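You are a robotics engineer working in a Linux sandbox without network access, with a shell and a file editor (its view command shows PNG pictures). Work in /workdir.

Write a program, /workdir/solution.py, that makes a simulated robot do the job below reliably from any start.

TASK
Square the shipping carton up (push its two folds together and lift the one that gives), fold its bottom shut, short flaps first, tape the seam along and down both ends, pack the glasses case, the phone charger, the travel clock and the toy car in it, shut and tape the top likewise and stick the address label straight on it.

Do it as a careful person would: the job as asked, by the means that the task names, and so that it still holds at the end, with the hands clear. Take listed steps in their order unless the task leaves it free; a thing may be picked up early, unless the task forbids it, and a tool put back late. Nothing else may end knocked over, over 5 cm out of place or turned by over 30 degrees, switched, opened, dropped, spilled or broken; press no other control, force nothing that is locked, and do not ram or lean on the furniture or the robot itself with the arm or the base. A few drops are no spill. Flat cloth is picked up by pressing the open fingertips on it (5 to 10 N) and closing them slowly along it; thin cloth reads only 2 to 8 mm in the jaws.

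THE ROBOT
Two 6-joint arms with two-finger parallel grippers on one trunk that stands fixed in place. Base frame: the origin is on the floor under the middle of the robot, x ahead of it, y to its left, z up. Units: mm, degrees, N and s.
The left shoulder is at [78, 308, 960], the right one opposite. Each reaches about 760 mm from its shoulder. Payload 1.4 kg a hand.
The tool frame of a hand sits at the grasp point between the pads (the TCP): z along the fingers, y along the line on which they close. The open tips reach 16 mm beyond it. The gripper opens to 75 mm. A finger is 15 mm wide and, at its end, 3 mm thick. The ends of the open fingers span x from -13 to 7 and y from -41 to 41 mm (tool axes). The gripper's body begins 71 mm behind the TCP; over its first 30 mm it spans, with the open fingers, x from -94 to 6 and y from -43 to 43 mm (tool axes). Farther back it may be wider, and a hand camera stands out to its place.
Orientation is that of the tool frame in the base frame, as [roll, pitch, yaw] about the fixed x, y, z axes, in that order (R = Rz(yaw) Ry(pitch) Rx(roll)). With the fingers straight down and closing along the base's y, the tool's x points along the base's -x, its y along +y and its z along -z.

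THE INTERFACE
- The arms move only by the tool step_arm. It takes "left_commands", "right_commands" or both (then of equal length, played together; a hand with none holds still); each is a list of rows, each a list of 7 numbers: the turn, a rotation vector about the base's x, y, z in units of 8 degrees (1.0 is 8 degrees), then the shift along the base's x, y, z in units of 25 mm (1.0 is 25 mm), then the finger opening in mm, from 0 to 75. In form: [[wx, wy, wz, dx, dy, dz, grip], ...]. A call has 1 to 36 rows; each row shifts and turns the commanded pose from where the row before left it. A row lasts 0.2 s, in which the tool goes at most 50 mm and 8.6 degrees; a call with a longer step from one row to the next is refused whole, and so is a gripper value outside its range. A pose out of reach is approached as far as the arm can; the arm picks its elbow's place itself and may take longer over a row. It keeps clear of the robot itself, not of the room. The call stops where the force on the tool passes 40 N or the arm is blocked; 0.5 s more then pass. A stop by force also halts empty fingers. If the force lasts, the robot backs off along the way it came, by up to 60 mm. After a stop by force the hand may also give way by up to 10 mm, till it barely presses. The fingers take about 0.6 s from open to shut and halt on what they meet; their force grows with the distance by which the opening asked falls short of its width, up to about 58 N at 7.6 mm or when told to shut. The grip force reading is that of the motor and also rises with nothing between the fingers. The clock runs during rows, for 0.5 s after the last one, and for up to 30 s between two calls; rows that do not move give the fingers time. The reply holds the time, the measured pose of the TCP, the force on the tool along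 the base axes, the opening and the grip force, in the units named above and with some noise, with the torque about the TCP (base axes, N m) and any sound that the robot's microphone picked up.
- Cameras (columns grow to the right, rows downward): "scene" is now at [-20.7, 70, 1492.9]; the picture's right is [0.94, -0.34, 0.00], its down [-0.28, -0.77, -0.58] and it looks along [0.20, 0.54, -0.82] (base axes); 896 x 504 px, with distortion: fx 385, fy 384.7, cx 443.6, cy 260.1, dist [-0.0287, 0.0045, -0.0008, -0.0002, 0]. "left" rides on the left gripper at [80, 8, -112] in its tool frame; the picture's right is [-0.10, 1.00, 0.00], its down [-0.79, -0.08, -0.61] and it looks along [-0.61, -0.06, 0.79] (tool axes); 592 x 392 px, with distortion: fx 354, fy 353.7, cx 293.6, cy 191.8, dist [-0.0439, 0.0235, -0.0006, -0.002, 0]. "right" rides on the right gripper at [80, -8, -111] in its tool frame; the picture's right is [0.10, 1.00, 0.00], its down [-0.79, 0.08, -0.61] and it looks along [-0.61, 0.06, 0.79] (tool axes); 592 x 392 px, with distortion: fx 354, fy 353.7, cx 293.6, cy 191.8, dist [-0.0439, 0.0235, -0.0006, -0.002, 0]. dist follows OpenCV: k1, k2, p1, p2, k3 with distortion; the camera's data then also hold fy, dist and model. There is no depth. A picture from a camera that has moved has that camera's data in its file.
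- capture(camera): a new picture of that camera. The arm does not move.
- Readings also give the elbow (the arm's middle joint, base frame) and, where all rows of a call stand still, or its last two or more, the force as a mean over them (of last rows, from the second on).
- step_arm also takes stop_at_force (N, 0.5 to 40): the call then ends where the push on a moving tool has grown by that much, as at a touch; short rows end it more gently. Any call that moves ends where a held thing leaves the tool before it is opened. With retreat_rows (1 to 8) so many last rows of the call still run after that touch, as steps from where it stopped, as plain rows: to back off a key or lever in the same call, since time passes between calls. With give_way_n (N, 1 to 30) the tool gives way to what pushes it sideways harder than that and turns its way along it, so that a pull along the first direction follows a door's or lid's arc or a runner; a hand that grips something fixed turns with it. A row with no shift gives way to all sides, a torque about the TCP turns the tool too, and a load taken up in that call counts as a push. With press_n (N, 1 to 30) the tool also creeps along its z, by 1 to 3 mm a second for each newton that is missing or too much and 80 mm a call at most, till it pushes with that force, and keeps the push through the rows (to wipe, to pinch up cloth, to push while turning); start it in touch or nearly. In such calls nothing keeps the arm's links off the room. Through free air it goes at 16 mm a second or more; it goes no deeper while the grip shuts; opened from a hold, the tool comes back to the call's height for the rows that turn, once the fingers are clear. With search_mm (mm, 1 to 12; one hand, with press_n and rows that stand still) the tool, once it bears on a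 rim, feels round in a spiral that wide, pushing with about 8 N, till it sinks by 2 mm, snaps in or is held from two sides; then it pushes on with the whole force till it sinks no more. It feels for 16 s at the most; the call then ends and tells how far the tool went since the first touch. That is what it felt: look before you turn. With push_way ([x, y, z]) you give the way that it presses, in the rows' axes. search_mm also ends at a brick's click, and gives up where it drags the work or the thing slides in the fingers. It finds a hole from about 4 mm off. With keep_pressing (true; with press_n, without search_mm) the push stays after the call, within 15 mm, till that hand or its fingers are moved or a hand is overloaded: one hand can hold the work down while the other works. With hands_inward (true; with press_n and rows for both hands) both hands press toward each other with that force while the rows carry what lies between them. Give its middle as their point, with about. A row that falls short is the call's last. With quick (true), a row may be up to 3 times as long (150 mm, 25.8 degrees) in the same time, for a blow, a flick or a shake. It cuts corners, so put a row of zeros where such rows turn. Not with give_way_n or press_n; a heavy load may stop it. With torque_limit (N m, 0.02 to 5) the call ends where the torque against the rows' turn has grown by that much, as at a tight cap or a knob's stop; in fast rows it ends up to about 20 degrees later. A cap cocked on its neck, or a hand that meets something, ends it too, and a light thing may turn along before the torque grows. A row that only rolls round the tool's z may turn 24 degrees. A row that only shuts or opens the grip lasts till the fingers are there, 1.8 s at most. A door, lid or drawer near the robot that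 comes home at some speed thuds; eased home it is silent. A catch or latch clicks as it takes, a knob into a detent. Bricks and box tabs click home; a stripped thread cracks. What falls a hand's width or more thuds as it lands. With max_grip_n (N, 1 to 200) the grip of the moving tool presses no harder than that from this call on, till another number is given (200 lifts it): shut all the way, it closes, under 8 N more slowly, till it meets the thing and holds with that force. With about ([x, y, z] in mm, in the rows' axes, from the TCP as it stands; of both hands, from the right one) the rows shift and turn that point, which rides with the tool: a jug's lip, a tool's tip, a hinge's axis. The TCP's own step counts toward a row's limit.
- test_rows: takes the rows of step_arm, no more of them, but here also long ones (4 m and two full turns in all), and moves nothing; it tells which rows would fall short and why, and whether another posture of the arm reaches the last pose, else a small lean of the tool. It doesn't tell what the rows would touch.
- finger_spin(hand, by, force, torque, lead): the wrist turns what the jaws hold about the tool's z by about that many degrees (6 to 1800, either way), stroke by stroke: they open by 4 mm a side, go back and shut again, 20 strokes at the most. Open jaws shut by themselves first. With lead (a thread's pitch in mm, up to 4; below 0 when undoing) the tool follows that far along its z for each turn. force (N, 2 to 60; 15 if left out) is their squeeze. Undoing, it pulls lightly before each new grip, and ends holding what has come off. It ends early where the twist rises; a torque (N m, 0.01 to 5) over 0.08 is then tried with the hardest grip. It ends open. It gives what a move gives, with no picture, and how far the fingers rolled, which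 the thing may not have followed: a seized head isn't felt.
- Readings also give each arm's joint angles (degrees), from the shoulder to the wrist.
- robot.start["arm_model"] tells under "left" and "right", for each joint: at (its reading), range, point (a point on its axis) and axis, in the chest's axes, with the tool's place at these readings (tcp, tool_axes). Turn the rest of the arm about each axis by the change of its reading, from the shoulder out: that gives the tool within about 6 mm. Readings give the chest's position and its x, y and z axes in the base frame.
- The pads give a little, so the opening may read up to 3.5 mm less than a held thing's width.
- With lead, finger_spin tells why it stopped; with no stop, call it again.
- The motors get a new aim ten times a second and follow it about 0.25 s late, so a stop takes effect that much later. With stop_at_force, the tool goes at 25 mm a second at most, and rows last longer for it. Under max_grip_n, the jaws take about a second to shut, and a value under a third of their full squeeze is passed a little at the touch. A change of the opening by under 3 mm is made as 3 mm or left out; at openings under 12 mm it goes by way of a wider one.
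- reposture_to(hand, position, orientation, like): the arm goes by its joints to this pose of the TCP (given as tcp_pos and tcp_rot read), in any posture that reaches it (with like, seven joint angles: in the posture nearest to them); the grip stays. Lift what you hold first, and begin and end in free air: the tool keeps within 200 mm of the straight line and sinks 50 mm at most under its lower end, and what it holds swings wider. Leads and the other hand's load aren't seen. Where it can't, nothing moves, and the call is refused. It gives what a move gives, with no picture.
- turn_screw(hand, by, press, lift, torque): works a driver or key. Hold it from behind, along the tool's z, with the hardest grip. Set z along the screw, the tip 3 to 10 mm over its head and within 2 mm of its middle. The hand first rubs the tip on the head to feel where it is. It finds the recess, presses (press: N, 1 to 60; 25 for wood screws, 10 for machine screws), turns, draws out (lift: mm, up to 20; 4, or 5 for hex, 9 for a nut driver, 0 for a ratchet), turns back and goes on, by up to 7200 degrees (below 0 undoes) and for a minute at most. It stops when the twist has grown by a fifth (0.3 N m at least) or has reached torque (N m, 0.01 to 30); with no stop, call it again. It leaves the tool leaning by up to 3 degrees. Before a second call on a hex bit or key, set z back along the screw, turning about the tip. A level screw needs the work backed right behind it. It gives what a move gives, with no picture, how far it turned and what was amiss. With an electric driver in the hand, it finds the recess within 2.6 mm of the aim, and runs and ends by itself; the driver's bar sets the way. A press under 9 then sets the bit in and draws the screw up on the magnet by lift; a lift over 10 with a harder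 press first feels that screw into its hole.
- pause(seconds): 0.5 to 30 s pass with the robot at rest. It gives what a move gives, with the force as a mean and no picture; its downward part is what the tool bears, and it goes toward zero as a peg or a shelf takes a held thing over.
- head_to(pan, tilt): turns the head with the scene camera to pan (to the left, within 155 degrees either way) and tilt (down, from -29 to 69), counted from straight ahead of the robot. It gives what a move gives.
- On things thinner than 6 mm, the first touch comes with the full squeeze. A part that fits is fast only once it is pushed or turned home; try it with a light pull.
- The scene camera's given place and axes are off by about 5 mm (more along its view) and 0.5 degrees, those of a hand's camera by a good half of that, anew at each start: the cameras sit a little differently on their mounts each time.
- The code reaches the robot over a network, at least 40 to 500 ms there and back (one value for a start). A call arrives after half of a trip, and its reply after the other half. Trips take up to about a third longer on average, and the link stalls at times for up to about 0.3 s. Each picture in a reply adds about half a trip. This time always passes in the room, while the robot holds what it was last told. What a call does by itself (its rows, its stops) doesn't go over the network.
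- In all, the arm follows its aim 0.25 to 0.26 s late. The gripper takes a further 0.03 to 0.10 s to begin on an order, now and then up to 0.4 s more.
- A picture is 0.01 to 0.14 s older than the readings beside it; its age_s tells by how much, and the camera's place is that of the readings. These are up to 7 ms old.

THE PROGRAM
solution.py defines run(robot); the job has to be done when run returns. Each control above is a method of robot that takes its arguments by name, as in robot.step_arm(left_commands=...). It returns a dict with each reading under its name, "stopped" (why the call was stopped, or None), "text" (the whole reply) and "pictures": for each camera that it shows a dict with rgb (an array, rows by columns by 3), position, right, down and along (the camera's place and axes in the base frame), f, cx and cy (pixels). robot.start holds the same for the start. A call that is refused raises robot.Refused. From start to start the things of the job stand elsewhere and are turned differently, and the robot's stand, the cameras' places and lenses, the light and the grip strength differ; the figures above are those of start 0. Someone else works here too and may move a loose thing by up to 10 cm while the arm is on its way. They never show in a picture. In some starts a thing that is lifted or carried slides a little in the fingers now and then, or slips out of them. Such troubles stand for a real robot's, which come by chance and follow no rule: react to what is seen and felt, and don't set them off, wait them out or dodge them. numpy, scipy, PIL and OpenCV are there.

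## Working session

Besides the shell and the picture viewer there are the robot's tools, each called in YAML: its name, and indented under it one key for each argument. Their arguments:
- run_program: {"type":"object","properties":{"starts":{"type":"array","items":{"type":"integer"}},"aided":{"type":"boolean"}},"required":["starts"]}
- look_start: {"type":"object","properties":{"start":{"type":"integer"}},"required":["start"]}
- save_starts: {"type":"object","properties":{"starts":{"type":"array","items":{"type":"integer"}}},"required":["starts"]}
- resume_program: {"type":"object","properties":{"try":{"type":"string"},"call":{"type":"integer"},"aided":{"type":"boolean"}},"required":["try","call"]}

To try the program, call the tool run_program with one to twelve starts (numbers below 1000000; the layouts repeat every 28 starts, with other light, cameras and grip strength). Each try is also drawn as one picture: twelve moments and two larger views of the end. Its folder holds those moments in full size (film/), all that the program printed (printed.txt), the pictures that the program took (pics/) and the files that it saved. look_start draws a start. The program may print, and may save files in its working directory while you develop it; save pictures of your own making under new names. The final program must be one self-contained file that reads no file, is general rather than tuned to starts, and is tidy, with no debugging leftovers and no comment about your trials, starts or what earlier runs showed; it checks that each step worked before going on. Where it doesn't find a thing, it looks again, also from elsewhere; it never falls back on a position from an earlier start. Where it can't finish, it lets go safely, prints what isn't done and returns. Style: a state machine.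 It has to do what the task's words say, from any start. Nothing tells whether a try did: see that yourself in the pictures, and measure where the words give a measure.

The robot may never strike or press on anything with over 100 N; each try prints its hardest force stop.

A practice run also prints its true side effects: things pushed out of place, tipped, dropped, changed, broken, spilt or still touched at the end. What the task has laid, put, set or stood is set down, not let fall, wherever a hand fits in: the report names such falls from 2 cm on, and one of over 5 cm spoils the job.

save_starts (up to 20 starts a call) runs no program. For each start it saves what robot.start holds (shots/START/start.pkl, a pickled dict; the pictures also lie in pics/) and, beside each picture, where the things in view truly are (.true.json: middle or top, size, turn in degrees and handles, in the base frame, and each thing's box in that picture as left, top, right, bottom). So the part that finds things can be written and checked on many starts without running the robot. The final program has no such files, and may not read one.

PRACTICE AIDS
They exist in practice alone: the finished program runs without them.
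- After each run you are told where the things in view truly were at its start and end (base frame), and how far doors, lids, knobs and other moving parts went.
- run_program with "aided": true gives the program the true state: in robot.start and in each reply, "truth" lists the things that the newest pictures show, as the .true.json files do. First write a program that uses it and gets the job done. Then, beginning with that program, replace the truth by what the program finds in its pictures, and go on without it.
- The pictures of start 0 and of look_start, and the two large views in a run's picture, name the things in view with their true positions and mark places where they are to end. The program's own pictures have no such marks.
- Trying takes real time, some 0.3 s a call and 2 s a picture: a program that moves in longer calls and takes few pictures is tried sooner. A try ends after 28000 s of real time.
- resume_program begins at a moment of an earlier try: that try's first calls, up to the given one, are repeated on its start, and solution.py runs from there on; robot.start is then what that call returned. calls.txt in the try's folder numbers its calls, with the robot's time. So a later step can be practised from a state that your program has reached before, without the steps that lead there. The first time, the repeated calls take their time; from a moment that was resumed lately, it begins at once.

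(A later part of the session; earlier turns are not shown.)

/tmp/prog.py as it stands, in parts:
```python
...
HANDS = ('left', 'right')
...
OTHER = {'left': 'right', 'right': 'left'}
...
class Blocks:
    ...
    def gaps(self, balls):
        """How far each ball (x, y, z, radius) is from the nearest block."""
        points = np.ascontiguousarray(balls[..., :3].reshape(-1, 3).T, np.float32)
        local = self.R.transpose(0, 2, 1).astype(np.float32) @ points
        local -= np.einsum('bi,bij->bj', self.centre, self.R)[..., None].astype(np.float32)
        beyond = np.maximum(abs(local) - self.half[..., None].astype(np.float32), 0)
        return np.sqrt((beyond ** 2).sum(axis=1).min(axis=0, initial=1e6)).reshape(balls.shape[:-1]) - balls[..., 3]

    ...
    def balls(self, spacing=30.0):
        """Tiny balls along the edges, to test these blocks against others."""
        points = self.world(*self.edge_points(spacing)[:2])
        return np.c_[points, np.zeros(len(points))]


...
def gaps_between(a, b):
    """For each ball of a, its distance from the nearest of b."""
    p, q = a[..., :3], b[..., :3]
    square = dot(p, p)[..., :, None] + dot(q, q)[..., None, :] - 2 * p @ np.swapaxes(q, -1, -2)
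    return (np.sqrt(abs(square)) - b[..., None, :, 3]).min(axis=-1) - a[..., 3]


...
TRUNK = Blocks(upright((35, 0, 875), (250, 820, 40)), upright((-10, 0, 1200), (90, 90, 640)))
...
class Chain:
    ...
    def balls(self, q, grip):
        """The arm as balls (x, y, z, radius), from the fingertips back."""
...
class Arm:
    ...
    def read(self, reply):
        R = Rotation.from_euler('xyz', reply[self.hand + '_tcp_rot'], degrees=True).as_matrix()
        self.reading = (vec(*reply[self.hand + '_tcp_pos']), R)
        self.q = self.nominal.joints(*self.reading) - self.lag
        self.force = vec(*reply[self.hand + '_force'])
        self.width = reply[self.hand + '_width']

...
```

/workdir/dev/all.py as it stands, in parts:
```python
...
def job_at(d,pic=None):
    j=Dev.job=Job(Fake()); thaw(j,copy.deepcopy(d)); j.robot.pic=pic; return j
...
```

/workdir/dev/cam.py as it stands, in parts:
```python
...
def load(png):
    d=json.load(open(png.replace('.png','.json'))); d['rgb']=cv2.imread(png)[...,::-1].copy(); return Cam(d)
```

```bash
cd /workdir && cat src/g_job.py src/z_run.py
```

```text
# ---------------------------------------------------------------- the job

PATIENCE = 5                                     # setbacks in a row, after which the job is given up


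class Job:
    """The state machine. Each state looks, acts, checks what came of it and returns the next state."""

    def __init__(self, robot):
        self.robot = robot
        self.body = Body(robot)
        self.eyes = Eyes(robot, self.body)
        self.things = {}                         # what is on the table, by name
        self.intended = None                     # the carton as the step under way is to leave it
        self.gun_rest = None                     # where the tape gun belongs
        self.strips = 0                          # of tape; a seam takes two
        self.packed = []
        self.label = None                        # as it lies on the carton
        self.smoothed = False
        self.setbacks = 0

    def run(self):
        state, setbacks = self.next_state(), 0
        while state and setbacks < PATIENCE:
            try:
                state()
                setbacks, state = setbacks * (state == self.recover), self.next_state()
            except Setback as setback:
                print(f'{state.__name__}: {setback}')
                setbacks, state = setbacks + 1, self.recover
        if state:
            print('Not done:', ', '.join(self.not_done()))

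    def next_state(self):
        """The first step that is not done yet."""
        if not self.things:
            return self.look_round
        carton = self.things['carton']
        due = ((self.calibrate, not self.eyes.calibrated),
               (self.square_up, carton.lying and carton.corner < 45),
               (self.tip_over, carton.lying or (self.strips == 2 and not any(carton.lower))),
               (self.pack, self.strips == 2 and len(self.packed) < len(GOODS)),
               (self.fold_short_flaps, min(carton.upper[::2]) < 50),
               (self.fold_long_flaps, min(carton.upper[1::2]) < 33),
               (self.tape, self.strips < 4),
               (self.stick_label, not self.label),
               (self.smooth_label, not self.smoothed))
        return next((state for state, is_due in due if is_due), None)

    def not_done(self):
        carton = self.things.get('carton')
        steps = (('squaring the carton up', not carton or carton.corner < 45),
                 ('shutting and taping its bottom', self.strips < 2),
                 *((f'packing the {name}', name not in self.packed) for name in GOODS),
                 ('shutting and taping its top', self.strips < 4),
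                 ('sticking the label on', not self.smoothed))
        return [step for step, is_open in steps if is_open]

    def obstacles(self, *spared):
        return sum((thing.bulk for name, thing in self.things.items() if name not in spared), TRUNK)

    def room(self, ways, *spared):
        return least(plan(self.body, self.obstacles('carton', *spared), ways))

    def plan(self, ways, *spared):
        chosen = plan(self.body, self.obstacles('carton', *spared), ways)
        if least(chosen) < SCANT:
            raise Setback('the hands have no room')
        return chosen

    def gaps_round(self, carton, places):
        """At each place (x, y, yaw), how far the carton keeps from other things and from hanging over the table's edge."""
        table, obstacles = self.things['table'], self.obstacles('carton')
        outline = np.unique((replace(carton, centre=NONE, yaw=0).blocks.balls(45) / 5).round() * 5, axis=0)
        leeway = SHAPES['table'].half[0, 1] + 45 + FLAP * carton.lying
        spots = (carried(outline, on_table(place), rot(Z, place[2])) for place in places)
        return (min(obstacles.gaps(balls).min(), leeway + dot(balls[:, :3] - table.centre, table.R[:, 1]).min())
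                for balls in spots)

    def best_spot(self, carton, steps, *spared):
        """Where the carton leaves the hands most room for the first of some steps, and if possible for the rest."""
        obstacles, rng = self.obstacles('carton', *spared), np.random.default_rng(self.setbacks)

        def merit(spot, gap=AMPLE):
            merits = (least(plan(self.body, obstacles, ways_at(spot), 3), 'merit') for ways_at in steps)
            first = min(next(merits), gap + 6, 20)
            later = [np.clip(one, -12, 16) for one in merits] if first > 0 else [-12] * len(steps[1:])
            return first + 0.3 * sum(later)

        def rated(places, count):
            free = ((gap, place) for gap, place in zip(self.gaps_round(carton, places), places) if gap > SCANT)
            return [(merit(carton.at(place), gap) - norm((place - carton.place) / (60, 60, 25)) - 3, place)
                    for gap, place in itertools.islice(free, count)]

        spots = rated(rng.uniform((340, -200, -140), (600, 280, 10), (3000, 3)), 45) + [(merit(carton), carton.place)]
        for spread in (40, 25, 15, 8):
            spots = sorted(spots, key=lambda spot: -spot[0])[:spread // 8]
            centres = rng.choice([place for _, place in spots], 200)
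            spots += rated(rng.normal(centres, (spread, spread, spread / 3)), 14)
        return carton.at(max(spots, key=lambda spot: spot[0])[1])

    def approach(self, **aims):
        for hand, aim in aims.items():
            self.body.arms[hand].grip = aim.grip
        self.body.travel(self.obstacles(), **aims)
        self.body.settle(*aims, tolerance=2)
        self.eyes.view()

    def put_back(self, hand):
        """Set what a hand holds down where it belongs."""
        arm = self.body.arms[hand]
        above, grasp = arm.load.way_back
        self.approach(**{hand: above.by(grip=0)})
        self.body.go(step=6, **{hand: grasp.by(grip=0)})
        self.things[arm.load.thing.name], arm.load = arm.load.thing, Load()
        self.body.go(step=10, **{hand: [grasp.by(grip=0)] * 3 + [grasp, above]})

    def begin(self, ways):
        """Plan a step and bring the hands to its beginning; tell the rest of their paths."""
        paths = {hand: choice.aims for hand, choice in self.plan(ways).items()}
        self.approach(**{hand: path[0] for hand, path in paths.items()})
        return {hand: path[1:] for hand, path in paths.items()}

    def perform(self, ways, intended, lead=None):
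        """Do something to the carton, and see what has become of it."""
        paths = self.begin(ways)
        self.intended = intended
        (lead or partial(self.body.go, step=8, turn=4))(**paths)
        return self.find_carton()

    def find_carton(self):
        """Look at the carton: first where it is meant to be and where it was, then ever more widely."""
        guesses = [guess for guess in (self.intended, self.things['carton']) if guess]
        self.body.travel(self.obstacles('carton') + guesses[0].blocks, **self.parked())
        view = self.eyes.view()
        for radius, turn in ((36, 12), (110, 42), (200, 90)):
            carton, share = max((match_carton(view, guess, radius, turn) for guess in guesses),
                                key=lambda fit: evidence(view, cardboard(view), fit[0].blocks))
            if share > 0.62:
                self.things['carton'], self.intended = carton, None
                return carton
        raise Setback('the carton is not to be seen')

    def parked(self, *hands):
        return {hand: self.body.arms[hand].posture(PARKED) for hand in hands or HANDS}

    def look_closely(self, name, hand):
        """Look at a thing from just above it; if it is not there, look for it from farther off."""
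        for _ in range(3):
            thing = self.things[name]
            self.begin(peering(hand, thing.blocks.centre[0], self.things['carton']))
            view = self.eyes.view(hand)
            score, thing = search(view, thing, CUES[name](view), [thing.centre], 21, thing.yaw + np.arange(-30, 31, 6), 3)
            if score > 0.45:
                self.things[name] = thing
                return view
            self.park()
            view = self.eyes.view()
            self.things[name] = search(view, thing, CUES[name](view), [thing.centre], 130, range(0, 360, 8), 4)[1]
        raise Setback(f'the {name} is not to be seen')

    def shift_carton(self, goal):
        """Take the carton to a goal, or as far toward it as one hold allows."""
        carton, rng = self.things['carton'], np.random.default_rng(self.setbacks)
        turn = np.clip(goal.yaw - carton.yaw, -100, 100)
        for share in np.linspace(1, 0.25, 16):
            aside = vec(*rng.normal(0, 60 * (1 - share), 2), 0)
            stop = replace(carton, corner=goal.corner).moved((goal.centre - carton.centre) * share + aside, turn * share)
            gaps = list(self.gaps_round(carton, np.linspace(carton.place, stop.place, 9)))
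            ways = means_of_moving(carton, stop)
            if min(gaps) >= min(gaps[0] - 2, SCANT) and ways and self.room(ways) >= SCANT:
                return self.perform(ways, stop)
        raise Setback('the hands cannot shift the carton')

    def make_room(self, steps, *spared):
        """Shift the carton, if need be, to where the hands have room for the next steps; tell where it is then."""
        def room(spot):
            return self.room(steps[0](spot), *spared)

        carton = self.things['carton']
        if room(carton) < ENOUGH:
            goal = self.best_spot(carton, steps, *spared)
            wanted = np.clip(room(goal) - 3, SCANT, ENOUGH - 1)
            for _ in range(5):
                if room(carton) >= wanted or norm((goal.place - carton.place) * (1, 1, 2)) < 3:
                    break
                carton = self.shift_carton(goal)
        return carton

    def park(self, *hands):
        self.body.travel(self.obstacles(), **self.parked(*hands))

    def viewpoints(self, hand, target, distances, tilt):
        """Free postures in which a hand's camera looks at a point."""
        arm, rng, postures = self.body.arms[hand], np.random.default_rng(0), []
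        for _ in range(500):
            R = rot(heading(rng.uniform(0, 360)), rng.uniform(0, tilt)) @ axes(-Z, heading(rng.uniform(0, 360)))
            R = R @ axes(CLEAR_SIGHT, X).T
            postures.append(arm.joints(Aim(target, R, CAMERA_AT + CLEAR_SIGHT * rng.uniform(*distances))))
        postures = np.array(postures)
        free = self.body.clearance(self.obstacles(), **{hand: postures}).min(axis=1) > 40
        return postures[free & (joint_room(postures) > 8)]

    def look_round(self):
        self.robot.head_to(pan=self.robot.start['head pan, tilt'][0], tilt=52)
        self.park()
        view = self.eyes.view()
        self.things = {name: thing for name, (score, thing) in survey(view).items()}

    def calibrate(self):
        carton, shots = self.things['carton'], [('scene', self.eyes.raw('scene'))]
        for hand in HANDS:
            postures, chosen = self.viewpoints(hand, carton.centre, (250, 370), 45), []
            for _ in range(10):
                unlike = [norm((postures - q) * (1, 1, 1, 1, 1.5, 0.6)) for q in chosen or [postures.mean(axis=0)]]
                chosen.append(postures[np.min(unlike, axis=0).argmax()])
            for q in sorted(chosen, key=lambda q: q[5]):
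                self.body.travel(self.obstacles(), **{hand: self.body.arms[hand].posture(q)})
                shots.append((hand, self.eyes.raw(hand)))
            self.park(hand)
        self.things['carton'], shares = self.eyes.calibrate(shots, carton)
        view = self.eyes.view()
        for name in self.things.keys() - {'carton'}:
            thing = self.things[name]
            self.things[name] = search(view, thing, CUES[name](view), [thing.centre], 30, thing.yaw + vec(-2, 0, 2), 3)[1]
        self.gun_rest = self.things['gun']

    def square_up(self):
        carton, body = self.make_room([squaring]), self.body
        chosen = self.plan(squaring(carton))
        (lean, aside), stance = chosen['left'].numbers, chosen['right'].numbers
        u, v, _ = carton.R.T

        def hold_down(lean, depth):
            before = pin(carton, lean, -14, aside)
            body.reach(left=before.by(Z * 12))
            level = body.feel(-Z, left=before.by(-Z * BOARD))['left'] + Z * 3.3
            body.reach(left=before.by(level), tolerance=0.9)
            body.reach(left=pin(carton, lean, depth, aside).by(level), step=5, tolerance=0.9)
            body.go(left=body.left.aim.by(-Z * 3, push=v * 2 - Z * 13))

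        def swing(corners, force):
            body.go(step=7, right=[on_fold(carton, corner, *stance).by(level, push=force * (Z * cos(corner) / 4 - u))
                                   for corner in corners])

        beside = on_fold(carton, 0, *stance).by(u * 18)
        self.approach(left=pin(carton, 28, -20, aside).by(Z * 35), right=beside.by(Z * 35))
        level = body.feel(-Z, right=beside.by(-Z * 2))['right'] + Z
        body.reach(right=beside.by(level))
        if carton.corner < 5:
            hold_down(28, 5)
            swing((0, 5, 15, 22), 4)
            swing((12, 5, 0), 1)
            body.go(right=beside.by(level))
            body.go(left=body.left.aim.by(Z * 5 - v * 5, push=NONE))
        hold_down(lean, lean / 4 + 2)
        self.intended = replace(carton, corner=85).moved(-u * WIDTH / 2 * cos(carton.corner))
        swing((0, 5, 15, 30), 4)
        swing(range(45, 91, 15), 2.5)
        swing(range(105, 151, 15), 2.5)
        body.go(right=[on_fold(carton, corner, *stance).by(u * (150 - corner) * 0.4) for corner in range(150, 70, -15)], step=6)
        body.go(left=[body.left.aim.by(Z * 8, push=NONE), pin(carton, 28, -30, aside).by(Z * 25)], step=8)
        if self.find_carton().corner < 45:
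            raise Setback('the carton has fallen flat again')

    def tip_over(self):
        carton = self.make_room([tipping, lambda spot: (folding_short if spot.lying else tipping)(spot.tipped())])
        if self.perform(tipping(carton), replace(carton, corner=90).tipped()).lying == carton.lying:
            raise Setback('the carton has not turned over')

    def fold_short_flaps(self):
        carton = self.things['carton']
        if abs(carton.corner - 90) > 3:
            carton = self.shift_carton(self.best_spot(replace(carton, corner=90), [folding_short]))
        carton = self.make_room([folding_short, lambda spot: folding_long(with_flaps(spot, short=84)), taping])
        if abs(carton.corner - 90) > 3:
            raise Setback('the carton is out of square')
        carton = self.perform(folding_short(carton), with_flaps(replace(carton, corner=90), short=84), self.body.insist)
        if min(carton.upper[::2]) < 50:
            raise Setback('a short flap still stands up')

    def fold_long_flaps(self):
        carton = self.make_room([folding_long, taping])
        carton = self.perform(folding_long(carton), with_flaps(carton, long=46), self.body.insist)
        if min(carton.upper[1::2]) < 33:
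            raise Setback('a long flap still stands up')

    def take_gun(self):
        body = self.body
        self.look_closely('gun', 'left')
        above, grasp = self.plan(fetching(self.things['gun']), 'gun')['left'].aims
        way_back = self.plan(fetching(self.gun_rest), 'gun')['left'].aims
        self.approach(left=above)
        body.reach(left=grasp, step=12)
        body.set_grip(left=0)
        if not 15 < body.left.width < 30:
            raise Setback('the hand has missed the tape gun')
        del self.things['gun']
        body.left.load = replace(GUN, thing=self.gun_rest, way_back=way_back)
        body.go(left=above.by(grip=0), step=8)

    def tape(self):
        carton, body = self.make_room([taping]), self.body
        self.take_gun()
        paths = self.begin(taping(carton))
        self.eyes.view('left')
        self.intended = with_flaps(carton, short=90, long=90)
        body.go(right=paths['right'][:4], step=6)
        body.reach(left=paths['left'][4], step=8)
        body.go(left=paths['left'][5:], right=paths['right'][5:], step=6, turn=3)
        self.park('right')
        self.put_back('left')
        carton = self.find_carton()
        if min(carton.upper) < 85:
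            raise Setback('the tape does not hold the flaps')
        self.strips += 1
        if self.strips % 2:
            self.things['carton'] = carton.end_for_end()

    def pack(self):
        body = self.body
        waiting = [name for name in GOODS if name not in self.packed]
        name = waiting[0]

        def ways_at(spot, k=0):
            others = sum((self.things[other].bulk for other in waiting[k + 1:]), self.things['tray'].bulk)
            return packing(spot, self.things[waiting[k]], others, self.packed + waiting[:k])

        def check_hold():
            if abs(body.right.width - GOODS[name].width) > 9:
                raise Setback(f'the {name} is not in the hand')

        view = self.look_closely(name, 'right')
        if name == 'charger':
            self.things[name] = max((self.things[name].moved(NONE, turn) for turn in (0, 180)), key=partial(prong_lines, view))
        carton = self.make_room([partial(ways_at, k=k) for k in range(len(waiting))], 'tray', *waiting)
        hover, pick, place, within, above = self.plan(ways_at(carton), 'tray', *waiting)['right'].aims
        self.approach(right=hover)
        self.eyes.view('right')
        body.reach(right=pick, step=12)
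        body.set_grip(GENTLE, right=0)
        check_hold()
        good = self.things.pop(name)
        body.right.load = Load(0.7, place.at, carried(good.bulk.balls(15), -pick.tcp @ pick.R, pick.R.T), good, (hover, pick))
        body.go(right=pick.by(Z * 25, grip=0), step=10)
        self.approach(right=above.by(grip=0))
        self.eyes.view('right')
        body.go(right=[within.by(grip=0), place.by(grip=0)], step=10, rest=2)
        check_hold()
        if body.right.miss()[2] > 15:
            raise Setback('the hand does not get down into the carton')
        body.right.load = Load()
        self.packed.append(name)
        body.set_grip(right=body.right.width + 11)
        body.go(right=[within.by(grip=None), above.by(grip=None)], step=14)
        self.find_carton()

    def stick_label(self):
        body, label = self.body, self.things['label']
        if dot(self.things['feeder'].centre - label.centre, label.R[:, 1]) < 0:
            self.things['label'] = label = label.moved(NONE, 180)
        carton = self.make_room([partial(labelling, label=label)], 'label')
        self.look_closely('label', 'right')
        chosen = self.plan(labelling(carton, self.things['label']), 'label')
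        (before, hold, lifted, above, laid, away), (waiting, *_, press) = chosen['right'].aims, chosen['left'].aims
        self.approach(right=before)
        body.reach(right=hold, step=8)
        body.set_grip(right=0)
        label = self.things.pop('label')
        body.right.load = Load(0, NONE, carried(label.blocks.balls(15), -hold.tcp @ hold.R, hold.R.T), label, (lifted, hold))
        body.go(right=lifted, step=4)
        self.approach(right=above)
        self.eyes.view('right')
        body.reach(right=above.by(Z * -25), step=6, tolerance=2)
        body.go(right=laid, step=6)
        self.eyes.view()
        self.approach(left=waiting)
        body.go(left=[press.by(Z * 6, push=NONE), press], step=8)
        body.right.load = Load()
        body.go(right=[laid.by(grip=away.grip), away], step=4)
        body.go(left=waiting)
        carton = self.find_carton()
        view = self.eyes.view()
        score, self.label = scan(view, whiteness(view), label_on(carton, 0, 0), 80, carton.yaw + np.arange(45, 136, 3), 3)

    def smooth_label(self):
        self.perform(smoothing(self.label), None)
        self.smoothed = True

    def recover(self):
        """Get the hands free and clear, and see how things stand."""
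        for hand, arm in self.body.arms.items():
            if not arm.load.thing and arm.width > arm.grip + 1:
                self.body.move(**{hand: arm.here().by(grip=min(75, arm.width + 25))})
        self.body.back_off(self.obstacles())
        for hand, arm in self.body.arms.items():
            if arm.load.thing:
                self.park(OTHER[hand])
                self.put_back(hand)
        if self.things:
            self.find_carton()
def run(robot):
    job = Job(robot)
    job.run()
```

```bash
cd /workdir && cat dev/hooks.py dev/build.py dev/L dev/ed.py dev/mock.py dev/mock_eyes.py dev/all.py dev/pics.py dev/film.py; ls runs/074_start17 | head -30; du -sh runs; df -h . | tail -1
```

```text
# appended to the sources in development builds: logging, saving and resuming
import pickle,time,traceback,os
np.set_printoptions(precision=1,suppress=True,linewidth=220)
class Dev: truth=None; log=None; n=0; t=0; T={}; job=None; shots=None; tn={}
def say(*a):
    if Dev.log is None: Dev.log=open('log.txt','w')
    print(*[('%.1f'%x if isinstance(x,float) else x) for x in a],file=Dev.log,flush=True)
class Spy:
    def __init__(s,robot): s.r=robot; s.start=robot.start; s.Refused=robot.Refused
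    def __getattr__(s,name):
        def call(**k):
            Dev.n+=1; r=getattr(s.r,name)(**k); Dev.t=r.get('time_s',Dev.t); Dev.truth=r.get('truth')
            for t in r.get('truth') or []: n=t['name'].replace('shipping carton','C'); Dev.T[n]=t; Dev.tn[n]=Dev.n
            odd=[l[:260] for l in r['text'].split('\n') if l and not l.startswith(('taken','stops so far','time_s','chest','head p','left joints allow','right joints allow')+tuple(h+'_'+k for h in HANDS for k in ('tcp','force:','wrist','width','gripper_f','joint','elbow','mean')))]
            if odd: say('  >>',Dev.n,*odd)
            if name=='capture':
                Dev.shots=Dev.shots or open('shots.pkl','wb'); c=k['camera']
                pickle.dump((Dev.n,c,dict(r['pictures'][c],rgb=cv2.imencode('.png',np.asarray(r['pictures'][c]['rgb'],np.uint8))[1]),freeze(),r.get('truth'),[f.name for f in traceback.extract_stack()[-9:-2]],Dev.state),Dev.shots); Dev.shots.flush()
            return r
        return call
def freeze():
    j=Dev.job; return dict(arms=j.body.arms,eyes={k:v for k,v in j.eyes.__dict__.items() if k not in('robot','body')},job={k:v for k,v in j.__dict__.items() if k not in('robot','body','eyes')})
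def thaw(j,d):
    for h in HANDS: j.body.arms[h].__dict__.update(d['arms'][h].__dict__)
    j.eyes.__dict__.update(d['eyes']); j.__dict__.update(d['job'])
def truth():
    T={n:t for n,t in Dev.T.items() if Dev.tn[n]==Dev.n}
    return ' '.join('%s=%.0f'%(''.join('k' if w=='back' else w[0] for w in n.split()[1:]),t['now']) for n,t in sorted(T.items()) if 'now' in t and abs(t['now'])>2.5 and abs(t['now']-90.5)>1.5 and n not in('C back wall','C left wall'))+(' C=%d,%d,%d/%d/%d'%(*T['C']['centre'],T['C']['yaw'],T['C']['tilt']) if 'C' in T else '')+''.join(' %s=%s'%(n,{k:v for k,v in t.items() if k not in('name','box','handles')}) for n,t in T.items() if 'tape' in n and 'gun' not in n)+gun_error(T)+''.join(' %s=%d,%d,%d/%d/%d'%(n.split()[1],*t['centre'],t['yaw'],t['tilt']) for n,t in T.items() if n in('glasses case','phone charger','travel clock','toy car','address label') and Dev.state in('pack','stick_label','smooth_label') and moved(n,t))
def moved(n,t,last={}):
    m=norm(last.get(n,NONE)-t['centre'])>1; last[n]=vec(*t['centre']); return m
def gun_error(T):
    a=Dev.job.body.left; t=T.get('red tape gun')
    if not t or a.load.weight!=5.4: return ''
    h=a.here(-GUN_HOLD@GUN_AXES); return ' G%s'%((t['centre']-h.point-(h.R@GUN_AXES.T)[:,2]*29)).round()
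_move=Body.move
def move(self,left=None,right=None,**k):
    st=[f.name for f in traceback.extract_stack()[-7:-1] if f.name!='move']; P=[[p] if isinstance(p,Aim) else list(p or []) for p in (left,right)]; left,right=P
    if max(map(len,P))>1 and 'follow' not in st and any(n in st for n in FILM):
        for i in range(max(map(len,P))):
            r=move(self,*[p and p[min(i,len(p)-1)] for p in P],**k)
            if r: break
        return r
    r=_move(self,left,right,**k)
    if 'follow' not in st and 'settle' not in st:
        say('%d %s'%(Dev.n,[n for n in st if n not in('go','reach')][-1][:4]),*['%s %d,%d,%d p%.0f w%.0f'%(a.hand[0],*a.miss().round(),norm(a.aim.push),a.width) for a,p in zip(self.arms.values(),(left,right)) if p],truth())
        if FILM and any(n in st for n in FILM): [self.robot.capture(camera=c) for c in ('scene','right','left') if c=='scene' or c in FILM]
    return r
Body.move=move
_corr=Arm.correct; _settle=Body.settle
def corr(a): Dev.sl.append('%s%.1f'%(a.hand[0],norm(a.miss()))); _corr(a)
def settle(b,*h,**k):
    Dev.sl=[]; _settle(b,*h,**k); print(Dev.n,Dev.state,*Dev.sl,'=',*['%.1f'%norm(b.arms[x].miss()) for x in h],file=open('settle.txt','a'))
Arm.correct=corr; Body.settle=settle; Dev.state=''
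def tell(c): return '(%.0f %.0f %.1f) %s c%.0f %s'%(*c.centre[:2],c.yaw,'LS'[not c.lying],c.corner,np.round(c.upper).astype(int))
_match=match_carton
def match_carton(view,g,*a):
    c,sh=_match(view,g,*a); e=''
    if Dev.tn.get('C')==Dev.n: k=1 if any(c.lower) else 3; e='err %s %.1f'%(((c.flap(k).hinge+c.flap(k,-1).hinge)/2-Dev.T['C']['centre']).round(),c.yaw-Dev.T['C']['yaw'])
    say('  seen',Dev.n,tell(g),'->',tell(c),'%.2f'%sh,e,truth().split(' C=')[0]); return c,sh
_search=search
def search(view,t,*a,**k):
    sc,f=_search(view,t,*a,**k)
    if Dev.n>50: say('  found',Dev.n,t.name,'%.2f'%sc,(f.centre-t.centre)[:2],'%.0f'%(f.yaw-t.yaw))
    return sc,f
def brief(ch): return ' '.join('%s %.0f/%.0f %s'%(h[0],c.room,c.merit,c.numbers.round().astype(int)) for h,c in ch.items())
def spy(cls,name,show):
    f=getattr(cls,name)
    def g(*a,**k): r=f(*a,**k); say('  '+name,show(r)); return r
    setattr(cls,name,g)
spy(Job,'plan',brief); spy(Body,'feel',lambda r:[round(float(v.sum()),1) for v in r.values()])
def register():
    import sys,types
    m=sys.modules.setdefault('prog',types.ModuleType('prog'))
    for c in (Chain,Arm,Aim,Load,Thing,Carton,Blocks,View,Flap): c.__module__='prog'; setattr(m,c.__name__,c)
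register()
def run(robot):
    robot=Spy(robot)
    if 'left_tcp_pos' not in robot.start: robot.start=robot.pause(seconds=0.5)
    job=Dev.job=Job(robot); state=job.look_round
    if RESUME:
        n,name,d=pickle.load(open(RESUME,'rb')); thaw(job,d); Dev.n+=n; exec(SET); state=getattr(job,FIRST or name,None) or job.next_state()
    fails=0
    while state and state.__name__ not in STOP:
        Dev.state=state.__name__; pickle.dump((Dev.n,state.__name__,freeze()),open('s%04d_%s.pkl'%(Dev.n,state.__name__),'wb')); say('==',state.__name__,Dev.n,'t',Dev.t,'cpu',time.process_time())
        try: state(); fails*=state==job.recover; state=job.next_state()
        except Exception as e:
            say(traceback.format_exc()[-700:] if not isinstance(e,Setback) else 'SETBACK %s %s'%(e,[f.name for f in traceback.extract_tb(e.__traceback__)][1:])); print(Dev.n,state.__name__,str(e)[:50]); fails+=1; state=job.recover
            if fails>=STRICT or not isinstance(e,Setback): return
    name=state.__name__ if state else 'end'; pickle.dump((Dev.n,name,freeze()),open('s%04d_%s.pkl'%(Dev.n,name),'wb')); say('== stop',name,Dev.n,Dev.t)
    try: 'extra' in globals() and extra(job)
    except Exception as e: say(traceback.format_exc()[-700:]); print('extra failed',e)
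# build.py final | build.py [STOP=a,b] [FILM=a,b] [RESUME=runs/x/sNNNN_state.pkl] [FIRST=state] [STRICT=0] [X=dev/extra.py]
import sys,glob
src='\n\n'.join(open(f).read() for f in sorted(glob.glob('/workdir/src/*.py')))
src=src.replace('\n\n\n    # ---','\n\n    # ---')
if sys.argv[1:]!=['final']:
    o=dict(a.split('=',1) for a in sys.argv[1:])
    src+='\nSTOP=%r; FILM=%r; RESUME=%r; FIRST=%r; STRICT=%s\n'%(o.get('STOP','').split(','),[f for f in o.get('FILM','').split(',') if f],o.get('RESUME') and '/workdir/'+glob.glob(o['RESUME'])[0],o.get('FIRST'),o.get('STRICT','1'))
    src+='SET=%r\n'%o.get('SET','')+open('/workdir/dev/hooks.py').read()+(open(o['X']).read() if 'X' in o else '')
compile(src,'solution.py','exec'); open('/workdir/solution.py','w').write(src)
#!/bin/bash
cat $(ls -d /workdir/runs/[0-9]*${1:+start$1}/ | tail -1)log.txt | cut -c1-${2:-170}
import glob
def sub(f,*pairs):
    f=f if '/' in f else glob.glob('/workdir/src/*%s*.py'%f)[0]; s=open(f).read()
    for a,b in zip(pairs[::2],pairs[1::2]):
        assert s.count(a)==1,(f,a,s.count(a)); s=s.replace(a,b)
    open(f,'w').write(s)
def put(f,text,after=None):
    """replace (or add) each def/class in text, at its indentation"""
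    import re
    f=f if '/' in f else glob.glob('/workdir/src/*%s*.py'%f)[0]; L=open(f).read().rstrip('\n').split('\n')
    N=text.strip('\n').split('\n'); ind=len(N[0])-len(N[0].lstrip())
    def spans(L):
        out={}
        for i,l in enumerate(L):
            m=re.match(' {%d}(def|class) (\\w+)'%ind,l)
            if m:
                a=i
                while a and L[a-1].strip().startswith('@'): a-=1
                b=i+1
                while b<len(L) and (not L[b].strip() or len(L[b])-len(L[b].lstrip())>ind): b+=1
                while not L[b-1].strip(): b-=1
                out.setdefault(m[2],[]).append((a,b))
        return out
    for name,((a,b),) in spans(N).items():
        S=spans(L)
        if name in S: assert len(S[name])==1,name; (c,d),=S[name]; L[c:d]=N[a:b]
        else: d=S[after][-1][1] if after else len(L); L[d:d]=['']*(1 if ind else 2)+N[a:b]
        after=name
    open(f,'w').write('\n'.join(L)+'\n')
# dry run of solution.py from a layout, on a robot that simply follows its rows: mock.py layouts [first state]
import sys,pickle,os,glob,time,traceback
exec(compile(open('/workdir/solution.py').read(),'solution.py','exec'))
class Mock:
    class Refused(Exception): pass
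    def __init__(s): s.start=pickle.load(open('/workdir/shots/27/start.pkl','rb')); s.S=dict(s.start,text='',stopped=None); s.t=0
    def step_arm(s,**k):
        for h in HANDS:
            rows=k.get(h+'_commands')
            if rows is None: continue
            assert 1<=len(rows)<=36; n=len(rows)
            for r in rows: assert len(r)==7 and 0<=r[6]<=75 and norm(vec(*r[3:6]))*25<=50 and norm(vec(*r[:3]))*8<=8.6,r
            a=Dev.job.body.arms[h]; q=a.joints(a.aim); p,R=a.nominal.pose(q+a.lag)
            if joint_room(q)<0: print('  !! joint limit',h,q,[f.name for f in traceback.extract_stack()[1:-3]])
            s.S[h+'_tcp_pos']=p; s.S[h+'_tcp_rot']=Rotation.from_matrix(R).as_euler('xyz',degrees=True); s.S[h+'_width']=max(r[6],22*(r[6]<1 and h=='left') if 'tape' in Dev.state else list(GOODS.values())[min(3,len(Dev.job.packed))].width*(r[6]<1) if Dev.state=='pack' else 0)
        s.t+=n*.2+.8; return dict(s.S)
    def capture(s,camera): return {'text':'','pictures':{camera:s.start['pictures'][camera]}}
    def __getattr__(s,n): return lambda **k: dict(s.S)
exec(open('/workdir/dev/mock_eyes.py').read())
Dev.state=''; Dev.log=open('/tmp/mock.log','w')
for n in ([int(f[-6:-4]) for f in sorted(glob.glob('/workdir/runs/layout*.pkl'))] if sys.argv[1]=='all' else map(int,sys.argv[1].split(','))):
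    j=Dev.job=Job(Mock()); j.things={k:(Carton if k=='carton' else Thing)(k,*t) for k,t in pickle.load(open('/workdir/runs/layout%02d.pkl'%n,'rb')).items()}
    j.park(); j.eyes.calibrated=True; j.gun_rest=j.things['gun']; state=j.square_up; out=Dev.out=[]; t=time.time(); say('#### layout',n)
    try:
        while state and state.__name__ not in STOP and len(out)<150: out.append('|'+''.join(w[0] for w in state.__name__.split('_'))); say('==',state.__name__); Dev.state=state.__name__; pickle.dump(freeze(),open('/tmp/mock_%d_%s.pkl'%(n,state.__name__),'wb')); state(); state=j.next_state()
    except Exception as e: out.append('SETBACK %s %s'%(e,[f.name for f in traceback.extract_tb(e.__traceback__)][1:]))
    print(n,' '.join(out),'sim %.0f cpu %.0f'%(j.robot.t,time.time()-t),flush=True)
match_carton=lambda view,c,*a:(c,1)
_plan=Job.plan; _shift=Job.shift_carton
def _p(self,*a,**k): r=_plan(self,*a,**k); Dev.out.append('%.0f'%least(r)); return r
def _s(self,g): Dev.out.append('>(%.0f %.0f %.0f)'%(*g.centre[:2],g.yaw)); return _shift(self,g)
Job.plan=_p; Job.shift_carton=_s
_fr=find_route
def find_route(a,b,f,cl):
    r=_fr(a,b,f,cl)
    if r: return r
    else:
        print('  NOWAY',*['%s %.0f@%d'%(q.round(),c.min(),c.argmin()) for q,c in zip((a,b),cl(np.array([a,b])))],*[x.q.round() for x in Dev.job.body.arms.values()])
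search=lambda view,t,*a:(1,t)
evidence=lambda *a:0
scan=lambda view,cue,t,*a:(1,t)
# the program's sources in one namespace
import glob,sys,pickle,json,time
open('/tmp/prog.py','w').write('\n\n'.join(open(f).read() for f in sorted(glob.glob('/workdir/src/*.py')))+'\nSTOP=FILM=[];RESUME=None;TRUTH=0\n'+open('/workdir/dev/hooks.py').read())
exec(compile(open('/tmp/prog.py').read(),'/tmp/prog.py','exec')); Dev.log=sys.stdout
class Pic(dict):
    def __getitem__(s,k): v=dict.__getitem__(s,k); return cv2.imdecode(v,1) if k=='rgb' and v.ndim<3 else v
def shots(run):
    f=open(run+'/shots.pkl','rb'); out=[]
    try:
        while 1: e=list(pickle.load(f)); e[2]=Pic(e[2]); out.append(e)
    except EOFError: return out
class Fake:
    class Refused(Exception): pass
    start=pickle.load(open('/workdir/shots/27/start.pkl','rb'))
    def capture(s,camera): return {'pictures':{camera:s.pic}}
def job_at(d,pic=None):
    j=Dev.job=Job(Fake()); thaw(j,copy.deepcopy(d)); j.robot.pic=pic; return j
def job_of(pattern): return job_at(pickle.load(open(sorted(glob.glob('/workdir/runs/'+pattern))[-1],'rb'))[2])
np.set_printoptions(precision=1,suppress=True,linewidth=200)
def draw(im,view,blocks,col=(0,255,0),k=1,sp=4):
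    o=Outline(view,blocks,sp); P=o.points(blocks)
    for (x,y),s in zip((view.project(P)+.5)*k-.5,view.shows(P)):
        if abs(x)<1e4 and abs(y)<1e4: cv2.circle(im,(round(x),round(y)),0,col if s else (255,0,255),-1)
def big(rgb,k=1): return cv2.resize(np.ascontiguousarray(rgb[...,::-1]),None,fx=k,fy=k,interpolation=cv2.INTER_CUBIC)
def tile(ims,cols,out='/tmp/m.png'):
    ims=list(ims)
    while len(ims)%cols: ims.append(ims[0]*0)
    cv2.imwrite(out,np.vstack([np.hstack(ims[i:i+cols]) for i in range(0,len(ims),cols)]))
TRUE={'tray':'lost property tray','feeder':'label feeder','label':'address label','gun':'red tape gun','case':'glasses case','charger':'phone charger','clock':'travel clock','car':'toy car'}

def layouts(pat='05[12]_*'):
    for run in sorted(glob.glob('/workdir/runs/'+pat),key=lambda r:int(r.split('start')[1])):
        s=int(run.split('start')[1]); f='/workdir/runs/layout%02d.pkl'%s
        if not os.path.exists(f):
            S=shots(run); j=job_at(S[-1][3]); T={t['name']:t for e in S[::-1] for t in e[4]}
            for n,t in TRUE.items():
                if t in T: j.things[n]=Thing(n,on_table(T[t]['centre']),T[t]['yaw'])
            pickle.dump({n:(t.centre,t.yaw) for n,t in j.things.items()},open(f,'wb'))
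    for f in sorted(glob.glob('/workdir/runs/layout*.pkl')):
        j=Dev.job=Job(Fake()); j.things={n:(Carton if n=='carton' else Thing)(n,*t) for n,t in pickle.load(open(f,'rb')).items()}
        for a in j.body.arms.values(): a.q=PARKED.copy(); a.forget()
        yield int(f[-6:-4]),j
def brief(ch): return ' '.join('%s %.0f/%.0f %s'%(h[0],c.room,c.merit,c.numbers.round().astype(int)) for h,c in ch.items())
def where(c): return '(%.0f %.0f %.0f)'%(*c.centre[:2],c.yaw)
def why(j,ch,ob):
    out=[]
    for h,c in ch.items():
        arm=j.body.arms[h]; L=[]
        for k,a in enumerate(c.aims):
            q=arm.joints(a); b=arm.balls(q,a.grip,c.ways.load)
            for n,v in (('lo',(q-Q_LOW)*(3,3,.9,3,3,3)),('hi',(Q_HIGH-q)*3),('near',a.near.gaps(b[:len(LEEWAY)])+LEEWAY),('tab',TABLE.gaps(b[:len(LEEWAY)])+LEEWAY),('ob',ob.gaps(b)+5*(b[:,3]<18)))+((('arm',gaps_between(b,ch[OTHER[h]].balls[k])-6),) if len(ch)>1 else ()):
                L.append((v.min(),n,v.argmin(),k))
        L.sort(); seen=[]
        for v,n,i,k in L:
            if n not in [s[1] for s in seen] and v<25 and len(seen)<3: seen.append((v,n,i,k))
        out.append('%s%s '%(h[0],c.numbers.round().astype(int))+' '.join('%.0f:%s%d@%d'%s for s in seen))
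    return ' | '.join(out)
def mock_at(n,state): return job_at(pickle.load(open('/tmp/mock_%d_%s.pkl'%(n,state),'rb')))
def topview(j,*extra,k=.4,arms=None):
    im=np.full((int(1100*k),int(1500*k),3),255,np.uint8); P=lambda p:(int((750-p[1])*k),int((1000-p[0])*k))
    def box(B,col):
        for b in B.balls(6): cv2.circle(im,P(b),0,col,-1)
    box(TRUNK,(0,0,0))
    for n,t in j.things.items(): box(t.blocks if n=='table' else t.bulk,(0,100,200) if n=='carton' else (120,120,120))
    for c in extra: box(c.blocks,(0,170,0))
    for B in arms or []:
        for b in B: cv2.circle(im,P(b),max(1,int(b[3]*k)),(255,0,0),1)
    return im
# pics.py run scale cols call:x0,y0,x1,y1 ... : pictures that a run took, cropped
exec(open('/workdir/dev/all.py').read())
S={e[0]:e for e in shots(sorted(glob.glob('/workdir/runs/'+sys.argv[1]))[-1])}; ims=[]; W=int(sys.argv[2])
for a in sys.argv[4:]:
    n,*c=map(int,a.replace(':',',').split(',')); im=S[n][2]['rgb']
    if c: im=im[c[1]:c[1]+c[2]*2//3,c[0]:c[0]+c[2]]
    im=cv2.resize(big(im),(W,W*2//3),interpolation=cv2.INTER_CUBIC); cv2.putText(im,str(n),(3,14),0,.5,(0,255,255)); ims.append(im)
tile(ims,int(sys.argv[3]))
# film.py run first last [size] [scale] [camera]: crops round the carton of the pictures that a run took
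exec(open('/workdir/dev/all.py').read())
run=sorted(glob.glob('/workdir/runs/'+sys.argv[1]))[-1]; a,b=map(int,sys.argv[2:4]); o=sys.argv[4:]
size=int(o[0]) if o else 130; k=float(o[1]) if o[1:] else 1.2; cam=o[2] if o[2:] else 'scene'; ims=[]; at=None
for e in shots(run):
    if a<=e[0]<=b and e[1] in cam:
        if e[1]=='scene':
            j=job_at(e[3],e[2]); at=at if at is not None else j.eyes.view().project(j.things['carton'].frame[0]).astype(int); x,y=at
            im=big(np.pad(e[2]['rgb'],((size,size),(size,size),(0,0)))[y+size//8:y+2*size-size//8,x:x+2*size],k)
        else: im=big(e[2]['rgb'],k)
        cv2.putText(im,str(e[0]),(3,14),0,.5,(0,255,255)); ims.append(im)
tile(ims,min(len(ims),1300//ims[0].shape[1]))
calls.txt
film
film.png
log.txt
pics
printed.txt
s0000_look_round.pkl
s0003_calibrate.pkl
s0047_square_up.pkl
s0092_tip_over.pkl
s0100_fold_short_flaps.pkl
s0125_fold_long_flaps.pkl
s0167_tape.pkl
s0201_recover.pkl
s0205_recover.pkl
settle.txt
shots.pkl
solution.py
2.9G	runs
/dev/vda        252G  4.5G   77G   6% /
```

```bash
cd /workdir && for s in 14 18 21 ; do echo "#### $s"; cat runs/074_start$s/log.txt | cut -c1-230 | sed -n '3,60p' | head -48; done
```

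```text
#### 14
== square_up 47 t 84.0 cpu 10.6
  plan l 25/25 [120   0   0   0 180] r 25/17 [123 -17  22  16 249]
52 perf l 4,-3,3 p0 w0 r 0,-4,-4 p0 w0  C=396,253,742/-47/0
  seen 54 (449 192 -49.0) L c2 [0 0 0 0] -> (443 195 -46.7) L c2 [0 0 0 0] 0.99 err [-5. -3. -0.] 0.3 
  seen 54 (416 183 -93.3) L c2 [0 0 0 0] -> (410 151 -81.7) L c2 [0 0 0 0] 0.37 err [  3. -28.  -0.] -34.7 
  plan l 10/10 [48  7] r 10/3 [27 35]
60 feel r -9,-5,6 p4 w75  C=396,253,742/-47/0
  feel [4.3]
61 squa r 2,0,11 p0 w75  C=396,253,742/-47/0
66 hold l 1,-1,1 p0 w0  C=396,253,742/-47/0
69 feel l -4,0,1 p4 w0  C=396,253,742/-47/0
  feel [-1.4]
70 hold l -2,0,-2 p0 w0  C=396,253,742/-47/0
72 hold l 0,-3,1 p0 w0  C=397,254,742/-47/0
76 hold l -3,-2,-2 p13 w0  C=399,255,742/-48/0
77 swin r 6,7,-1 p4 w75  C=390,261,770/-44/13
78 swin r -7,7,10 p1 w75  C=393,262,742/-45/0
79 squa r -9,9,3 p0 w75  C=393,262,742/-45/0
80 squa l 1,0,0 p0 w0  C=393,262,742/-45/0
  >> 81 left hand out of reach, approached as far as the arm can: row 3 (row 3: the arm would meet the robot's body; short by 5.0 mm and 5.0 degrees)
81 hold l 0,0,0 p0 w0  C=393,262,742/-45/0
SETBACK the arm was stopped (out of reach) ['square_up', 'hold_down', 'reach', 'go']
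== recover 81 t 149.8 cpu 16.8
82 back l -1,-2,-2 p0 w0  C=393,262,742/-45/0
83 back r 2,-2,-3 p0 w75  C=393,262,742/-45/0
  seen 85 (443 195 -46.7) L c2 [0 0 0 0] -> (442 207 -44.4) L c2 [0 0 0 0] 0.99 err [-4. -3. -0.] 0.6 
== square_up 85 t 158.7 cpu 17.1
  plan l 25/25 [120   0   0   0 180] r 25/15 [122 -17  24  15 105]
92 perf l 2,0,-1 p0 w0 r -1,1,-1 p0 w0  C=403,256,742/-48/0
  seen 94 (445 190 -47.6) L c2 [0 0 0 0] -> (449 198 -47.8) L c2 [0 0 0 0] 0.98 err [-4. -3. -0.] 0.2 
  seen 94 (442 207 -44.4) L c2 [0 0 0 0] -> (449 198 -47.8) L c2 [0 0 0 0] 0.98 err [-4. -3. -0.] 0.2 
  plan l 12/11 [51  6] r 12/4 [28 35]
101 feel r -6,-5,6 p4 w75  C=403,256,742/-48/0
  feel [4.2]
102 squa r -2,-1,6 p0 w75  C=403,256,742/-48/0
107 hold l 4,-2,1 p0 w0  C=403,256,742/-48/0
109 feel l -5,0,0 p4 w0  C=403,256,742/-48/0
  feel [-1.5]
110 hold l -3,0,-2 p0 w0  C=403,256,742/-48/0
115 hold l -2,1,-1 p0 w0  C=404,257,742/-48/0
120 hold l -2,1,-2 p13 w0  C=407,258,742/-48/0
121 swin r 4,2,-2 p4 w75  C=405,261,743/-47/1
122 swin r -2,0,1 p1 w75  C=405,261,742/-47/0
123 squa r -3,0,0 p0 w75  C=405,261,742/-47/0
124 squa l 2,1,2 p0 w0  C=404,261,742/-47/0
  >> 125 left hand out of reach, approached as far as the arm can: row 3 (row 3: the arm would meet the robot's body; short by 3.0 mm and 3.0 degrees)
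125 hold l 0,0,0 p0 w0  C=404,261,742/-47/0
SETBACK the arm was stopped (out of reach) ['square_up', 'hold_down', 'reach', 'go']
#### 18
== square_up 47 t 80.3 cpu 11.3
  plan l 15/14 [41  1] r 16/10 [33 24]
54 feel r -8,-5,6 p4 w75 
  feel [3.8]
55 squa r -7,-4,-2 p0 w75 
60 hold l -3,0,-2 p0 w0 
63 feel l -10,6,1 p4 w0 
  feel [-1.3]
64 hold l -5,3,0 p0 w0 
68 hold l -2,1,-1 p0 w0 
71 hold l -5,0,-1 p13 w0 
72 swin r 17,5,3 p4 w75 
73 swin r 12,15,11 p1 w75 
74 squa r 15,20,10 p0 w75 
75 squa l -2,1,0 p0 w0 
76 hold l -1,2,0 p0 w0 
79 feel l -6,1,0 p4 w0 
  feel [-1.8]
80 hold l 1,1,2 p0 w0 
84 hold l 0,0,-2 p0 w0 
89 hold l -1,1,-1 p13 w0 
90 swin r 16,8,6 p4 w75 
91 swin r 13,19,15 p2 w75 
92 swin r 18,15,47 p3 w75 
  >> 93 right hand out of reach, approached as far as the arm can: row 12 (row 12: the arm would meet the other arm; short by 6.0 mm and 0.0 degrees)
93 squa r 0,0,0 p0 w75 
SETBACK the arm was stopped (out of reach) ['square_up', 'go']
== recover 93 t 154.8 cpu 12.0
94 back l -40,11,-35 p0 w0 
95 back r 0,0,0 p0 w75 
SETBACK the arm has no free way ['recover', 'find_carton', 'travel', 'travel']
== recover 96 t 164.0 cpu 16.5
  >> 97 left hand out of reach, approached as far as the arm can: row 6 (row 6: joint 4 at its end (1 is at the shoulder); short by 9.0 mm and 2.0 degrees)
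97 back l 0,0,0 p0 w0 
98 back r 0,0,0 p0 w75 
SETBACK the arm has no free way ['recover', 'find_carton', 'travel', 'travel']
#### 21
== square_up 47 t 87.1 cpu 10.5
  plan l 11/6 [33 -2] r 11/1 [40 21]
50 feel r -12,-7,4 p4 w75 
  feel [1.8]
51 squa r -12,-5,-2 p0 w75 
56 hold l -3,2,-1 p0 w0 
58 feel l -5,2,3 p4 w0 
  feel [0.7]
59 hold l -1,2,1 p0 w0 
64 hold l -1,2,-2 p0 w0 
67 hold l -3,-2,-2 p13 w0 
68 swin r 3,-3,-2 p4 w75 
69 swin r -2,6,10 p1 w75 
70 squa r 0,7,6 p0 w75 
71 squa l -1,0,1 p0 w0 
72 hold l 0,1,1 p0 w0 
74 feel l -7,4,3 p4 w0 
  feel [1.1]
75 hold l -3,4,1 p0 w0 
79 hold l -1,2,-1 p0 w0 
81 hold l -3,-3,-2 p13 w0 
82 swin r 0,-2,-3 p4 w75 
83 swin r 0,12,15 p2 w75 
  >> 84 right hand out of reach, approached as far as the arm can: row 11 (row 11: the arm would meet the other arm; short by 6.0 mm and 0.0 degrees)
84 swin r 0,0,0 p0 w75 
SETBACK the arm was stopped (out of reach) ['square_up', 'swing', 'go']
== recover 84 t 156.3 cpu 16.3
  >> 85 left hand out of reach, approached as far as the arm can: row 2 (row 2: the arm would meet the other arm; short by 16.0 mm and 1.0 degrees)
85 back l 0,0,0 p0 w0 
86 back r -4,3,-24 p0 w75 
  seen 89 (452 253 -87.5) L c85 [0 0 0 0] -> (457 220 -85.1) L c55 [0 0 0 0] 0.93 err [-7.  6. -0.] 0.9 
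  seen 89 (456 178 -87.5) L c2 [0 0 0 0] -> (470 153 -82.2) L c2 [0 0 0 0] 0.29 err [ -1. -30.  -0.] 3.8 
== tip_over 89 t 169.5 cpu 17.6
  plan r 7/-0 [-15  43   0 -14  -4]
97 perf r -2,0,-17 p0 w40 rw=47 C=403,230,742/-42/0
  seen 100 (435 178 -47.1) L c55 [0 0 0 0] -> (435 203 -41.1) L c47 [0 0 0 0] 0.92 err [-6.  7. -0.] 0.9 
  seen 100 (457 220 -85.1) L c55 [0 0 0 0] -> (475 247 -95.7) L c59 [0 0 0 0] 0.32 err [76. 55. -0.] -53.7 
  plan l 25/23 [  0 -30   0  -7   2]
  >> 108 stops so far: 1, the hardest at 55 N stopped in row 30 (left hand): the force on the tool passed its limit at 55 N (the readings are from after the stop); the commanded pose is now the measured one
108 perf l 0,0,0 p0 w13 
SETBACK the arm was stopped (stopped in row 30 (left hand): the force on the tool passed its limit at 55 N (the readings are from after the stop); the commanded pose is now the measured one) ['tip_over', 'perform', 'go']
== recover 108 t 245.4 cpu 40.5
  >> 109 stops so far: 1, the hardest at 55 N
109 back l 0,0,0 p0 w41 
  >> 110 stops so far: 1, the hardest at 55 N
110 back r 0,0,0 p0 w40 
  >> 111 stops so far: 1, the hardest at 55 N
  >> 112 stops so far: 1, the hardest at 55 N
```

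```bash
cd /workdir && head -5 runs/074_start14/calls.txt | cut -c1-300; grep -n "^ *81\b" runs/074_start14/calls.txt | cut -c1-300; cat > /tmp/a.py <<'E'
exec(open('/workdir/dev/all.py').read())
for f in sorted(glob.glob('/workdir/runs/074_*/s*_recover.pkl')):
    n,_,d=pickle.load(open(f,'rb')); log=open(f.rsplit('/',1)[0]+'/log.txt').read()
    l=[x for x in log.split('\n') if x.startswith('  >> %d '%n) and 'would meet' in x]
    if not l: continue
    j=job_at(d); out=[]
    for ch in ('chain','nominal'):
        B={h:getattr(a,ch).balls(a.q+(a.lag if ch=='nominal' else 0),a.width) for h,a in j.body.arms.items()}
        for h in HANDS:
            g=TRUNK.gaps(B[h]); g2=gaps_between(B[h],B[OTHER[h]]); out.append('%s%s T%.0f@%d A%.0f@%d'%(ch[0],h[0],g.min(),g.argmin(),g2.min(),g2.argmin()))
    print(f[18:32],l[0].split('would meet')[1][:45],*out)
E
python3 /tmp/a.py
```

```text
1 1.2 s head_to
2 4.5 s step_arm
3 4.8 s capture
4 11.2 s capture
5 17.7 s step_arm
81:81 149.8 s step_arm
start14/s0081_  the robot's body; short by 5.0 mm and 5.0 de cl T10@27 A123@30 cr T59@38 A123@35 nl T6@27 A119@30 nr T58@38 A119@35
start14/s0125_  the robot's body; short by 3.0 mm and 3.0 de cl T11@27 A126@31 cr T60@38 A126@35 nl T7@27 A127@30 nr T59@38 A127@35
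start16/s0085_  the robot's body; short by 5.0 mm and 2.0 de cl T14@27 A130@31 cr T62@38 A130@35 nl T9@27 A129@31 nr T61@38 A129@36
start16/s0122_  the robot's body; short by 4.0 mm and 3.0 de cl T19@27 A136@31 cr T65@38 A136@35 nl T14@27 A136@31 nr T64@38 A136@35
start18/s0093_  the other arm; short by 6.0 mm and 0.0 degre cl T32@32 A15@30 cr T97@38 A15@27 nl T35@32 A17@30 nr T94@38 A17@27
start21/s0084_  the other arm; short by 6.0 mm and 0.0 degre cl T42@26 A8@30 cr T102@38 A8@27 nl T40@26 A11@30 nr T102@38 A11@27
start24/s0078_  the robot's body; short by 4.0 mm and 5.0 de cl T13@27 A129@30 cr T56@38 A129@35 nl T5@27 A133@30 nr T55@38 A133@35
start24/s0109_  the robot's body; short by 3.0 mm and 5.0 de cl T14@27 A131@30 cr T54@38 A131@35 nl T6@27 A136@30 nr T53@38 A136@35
```

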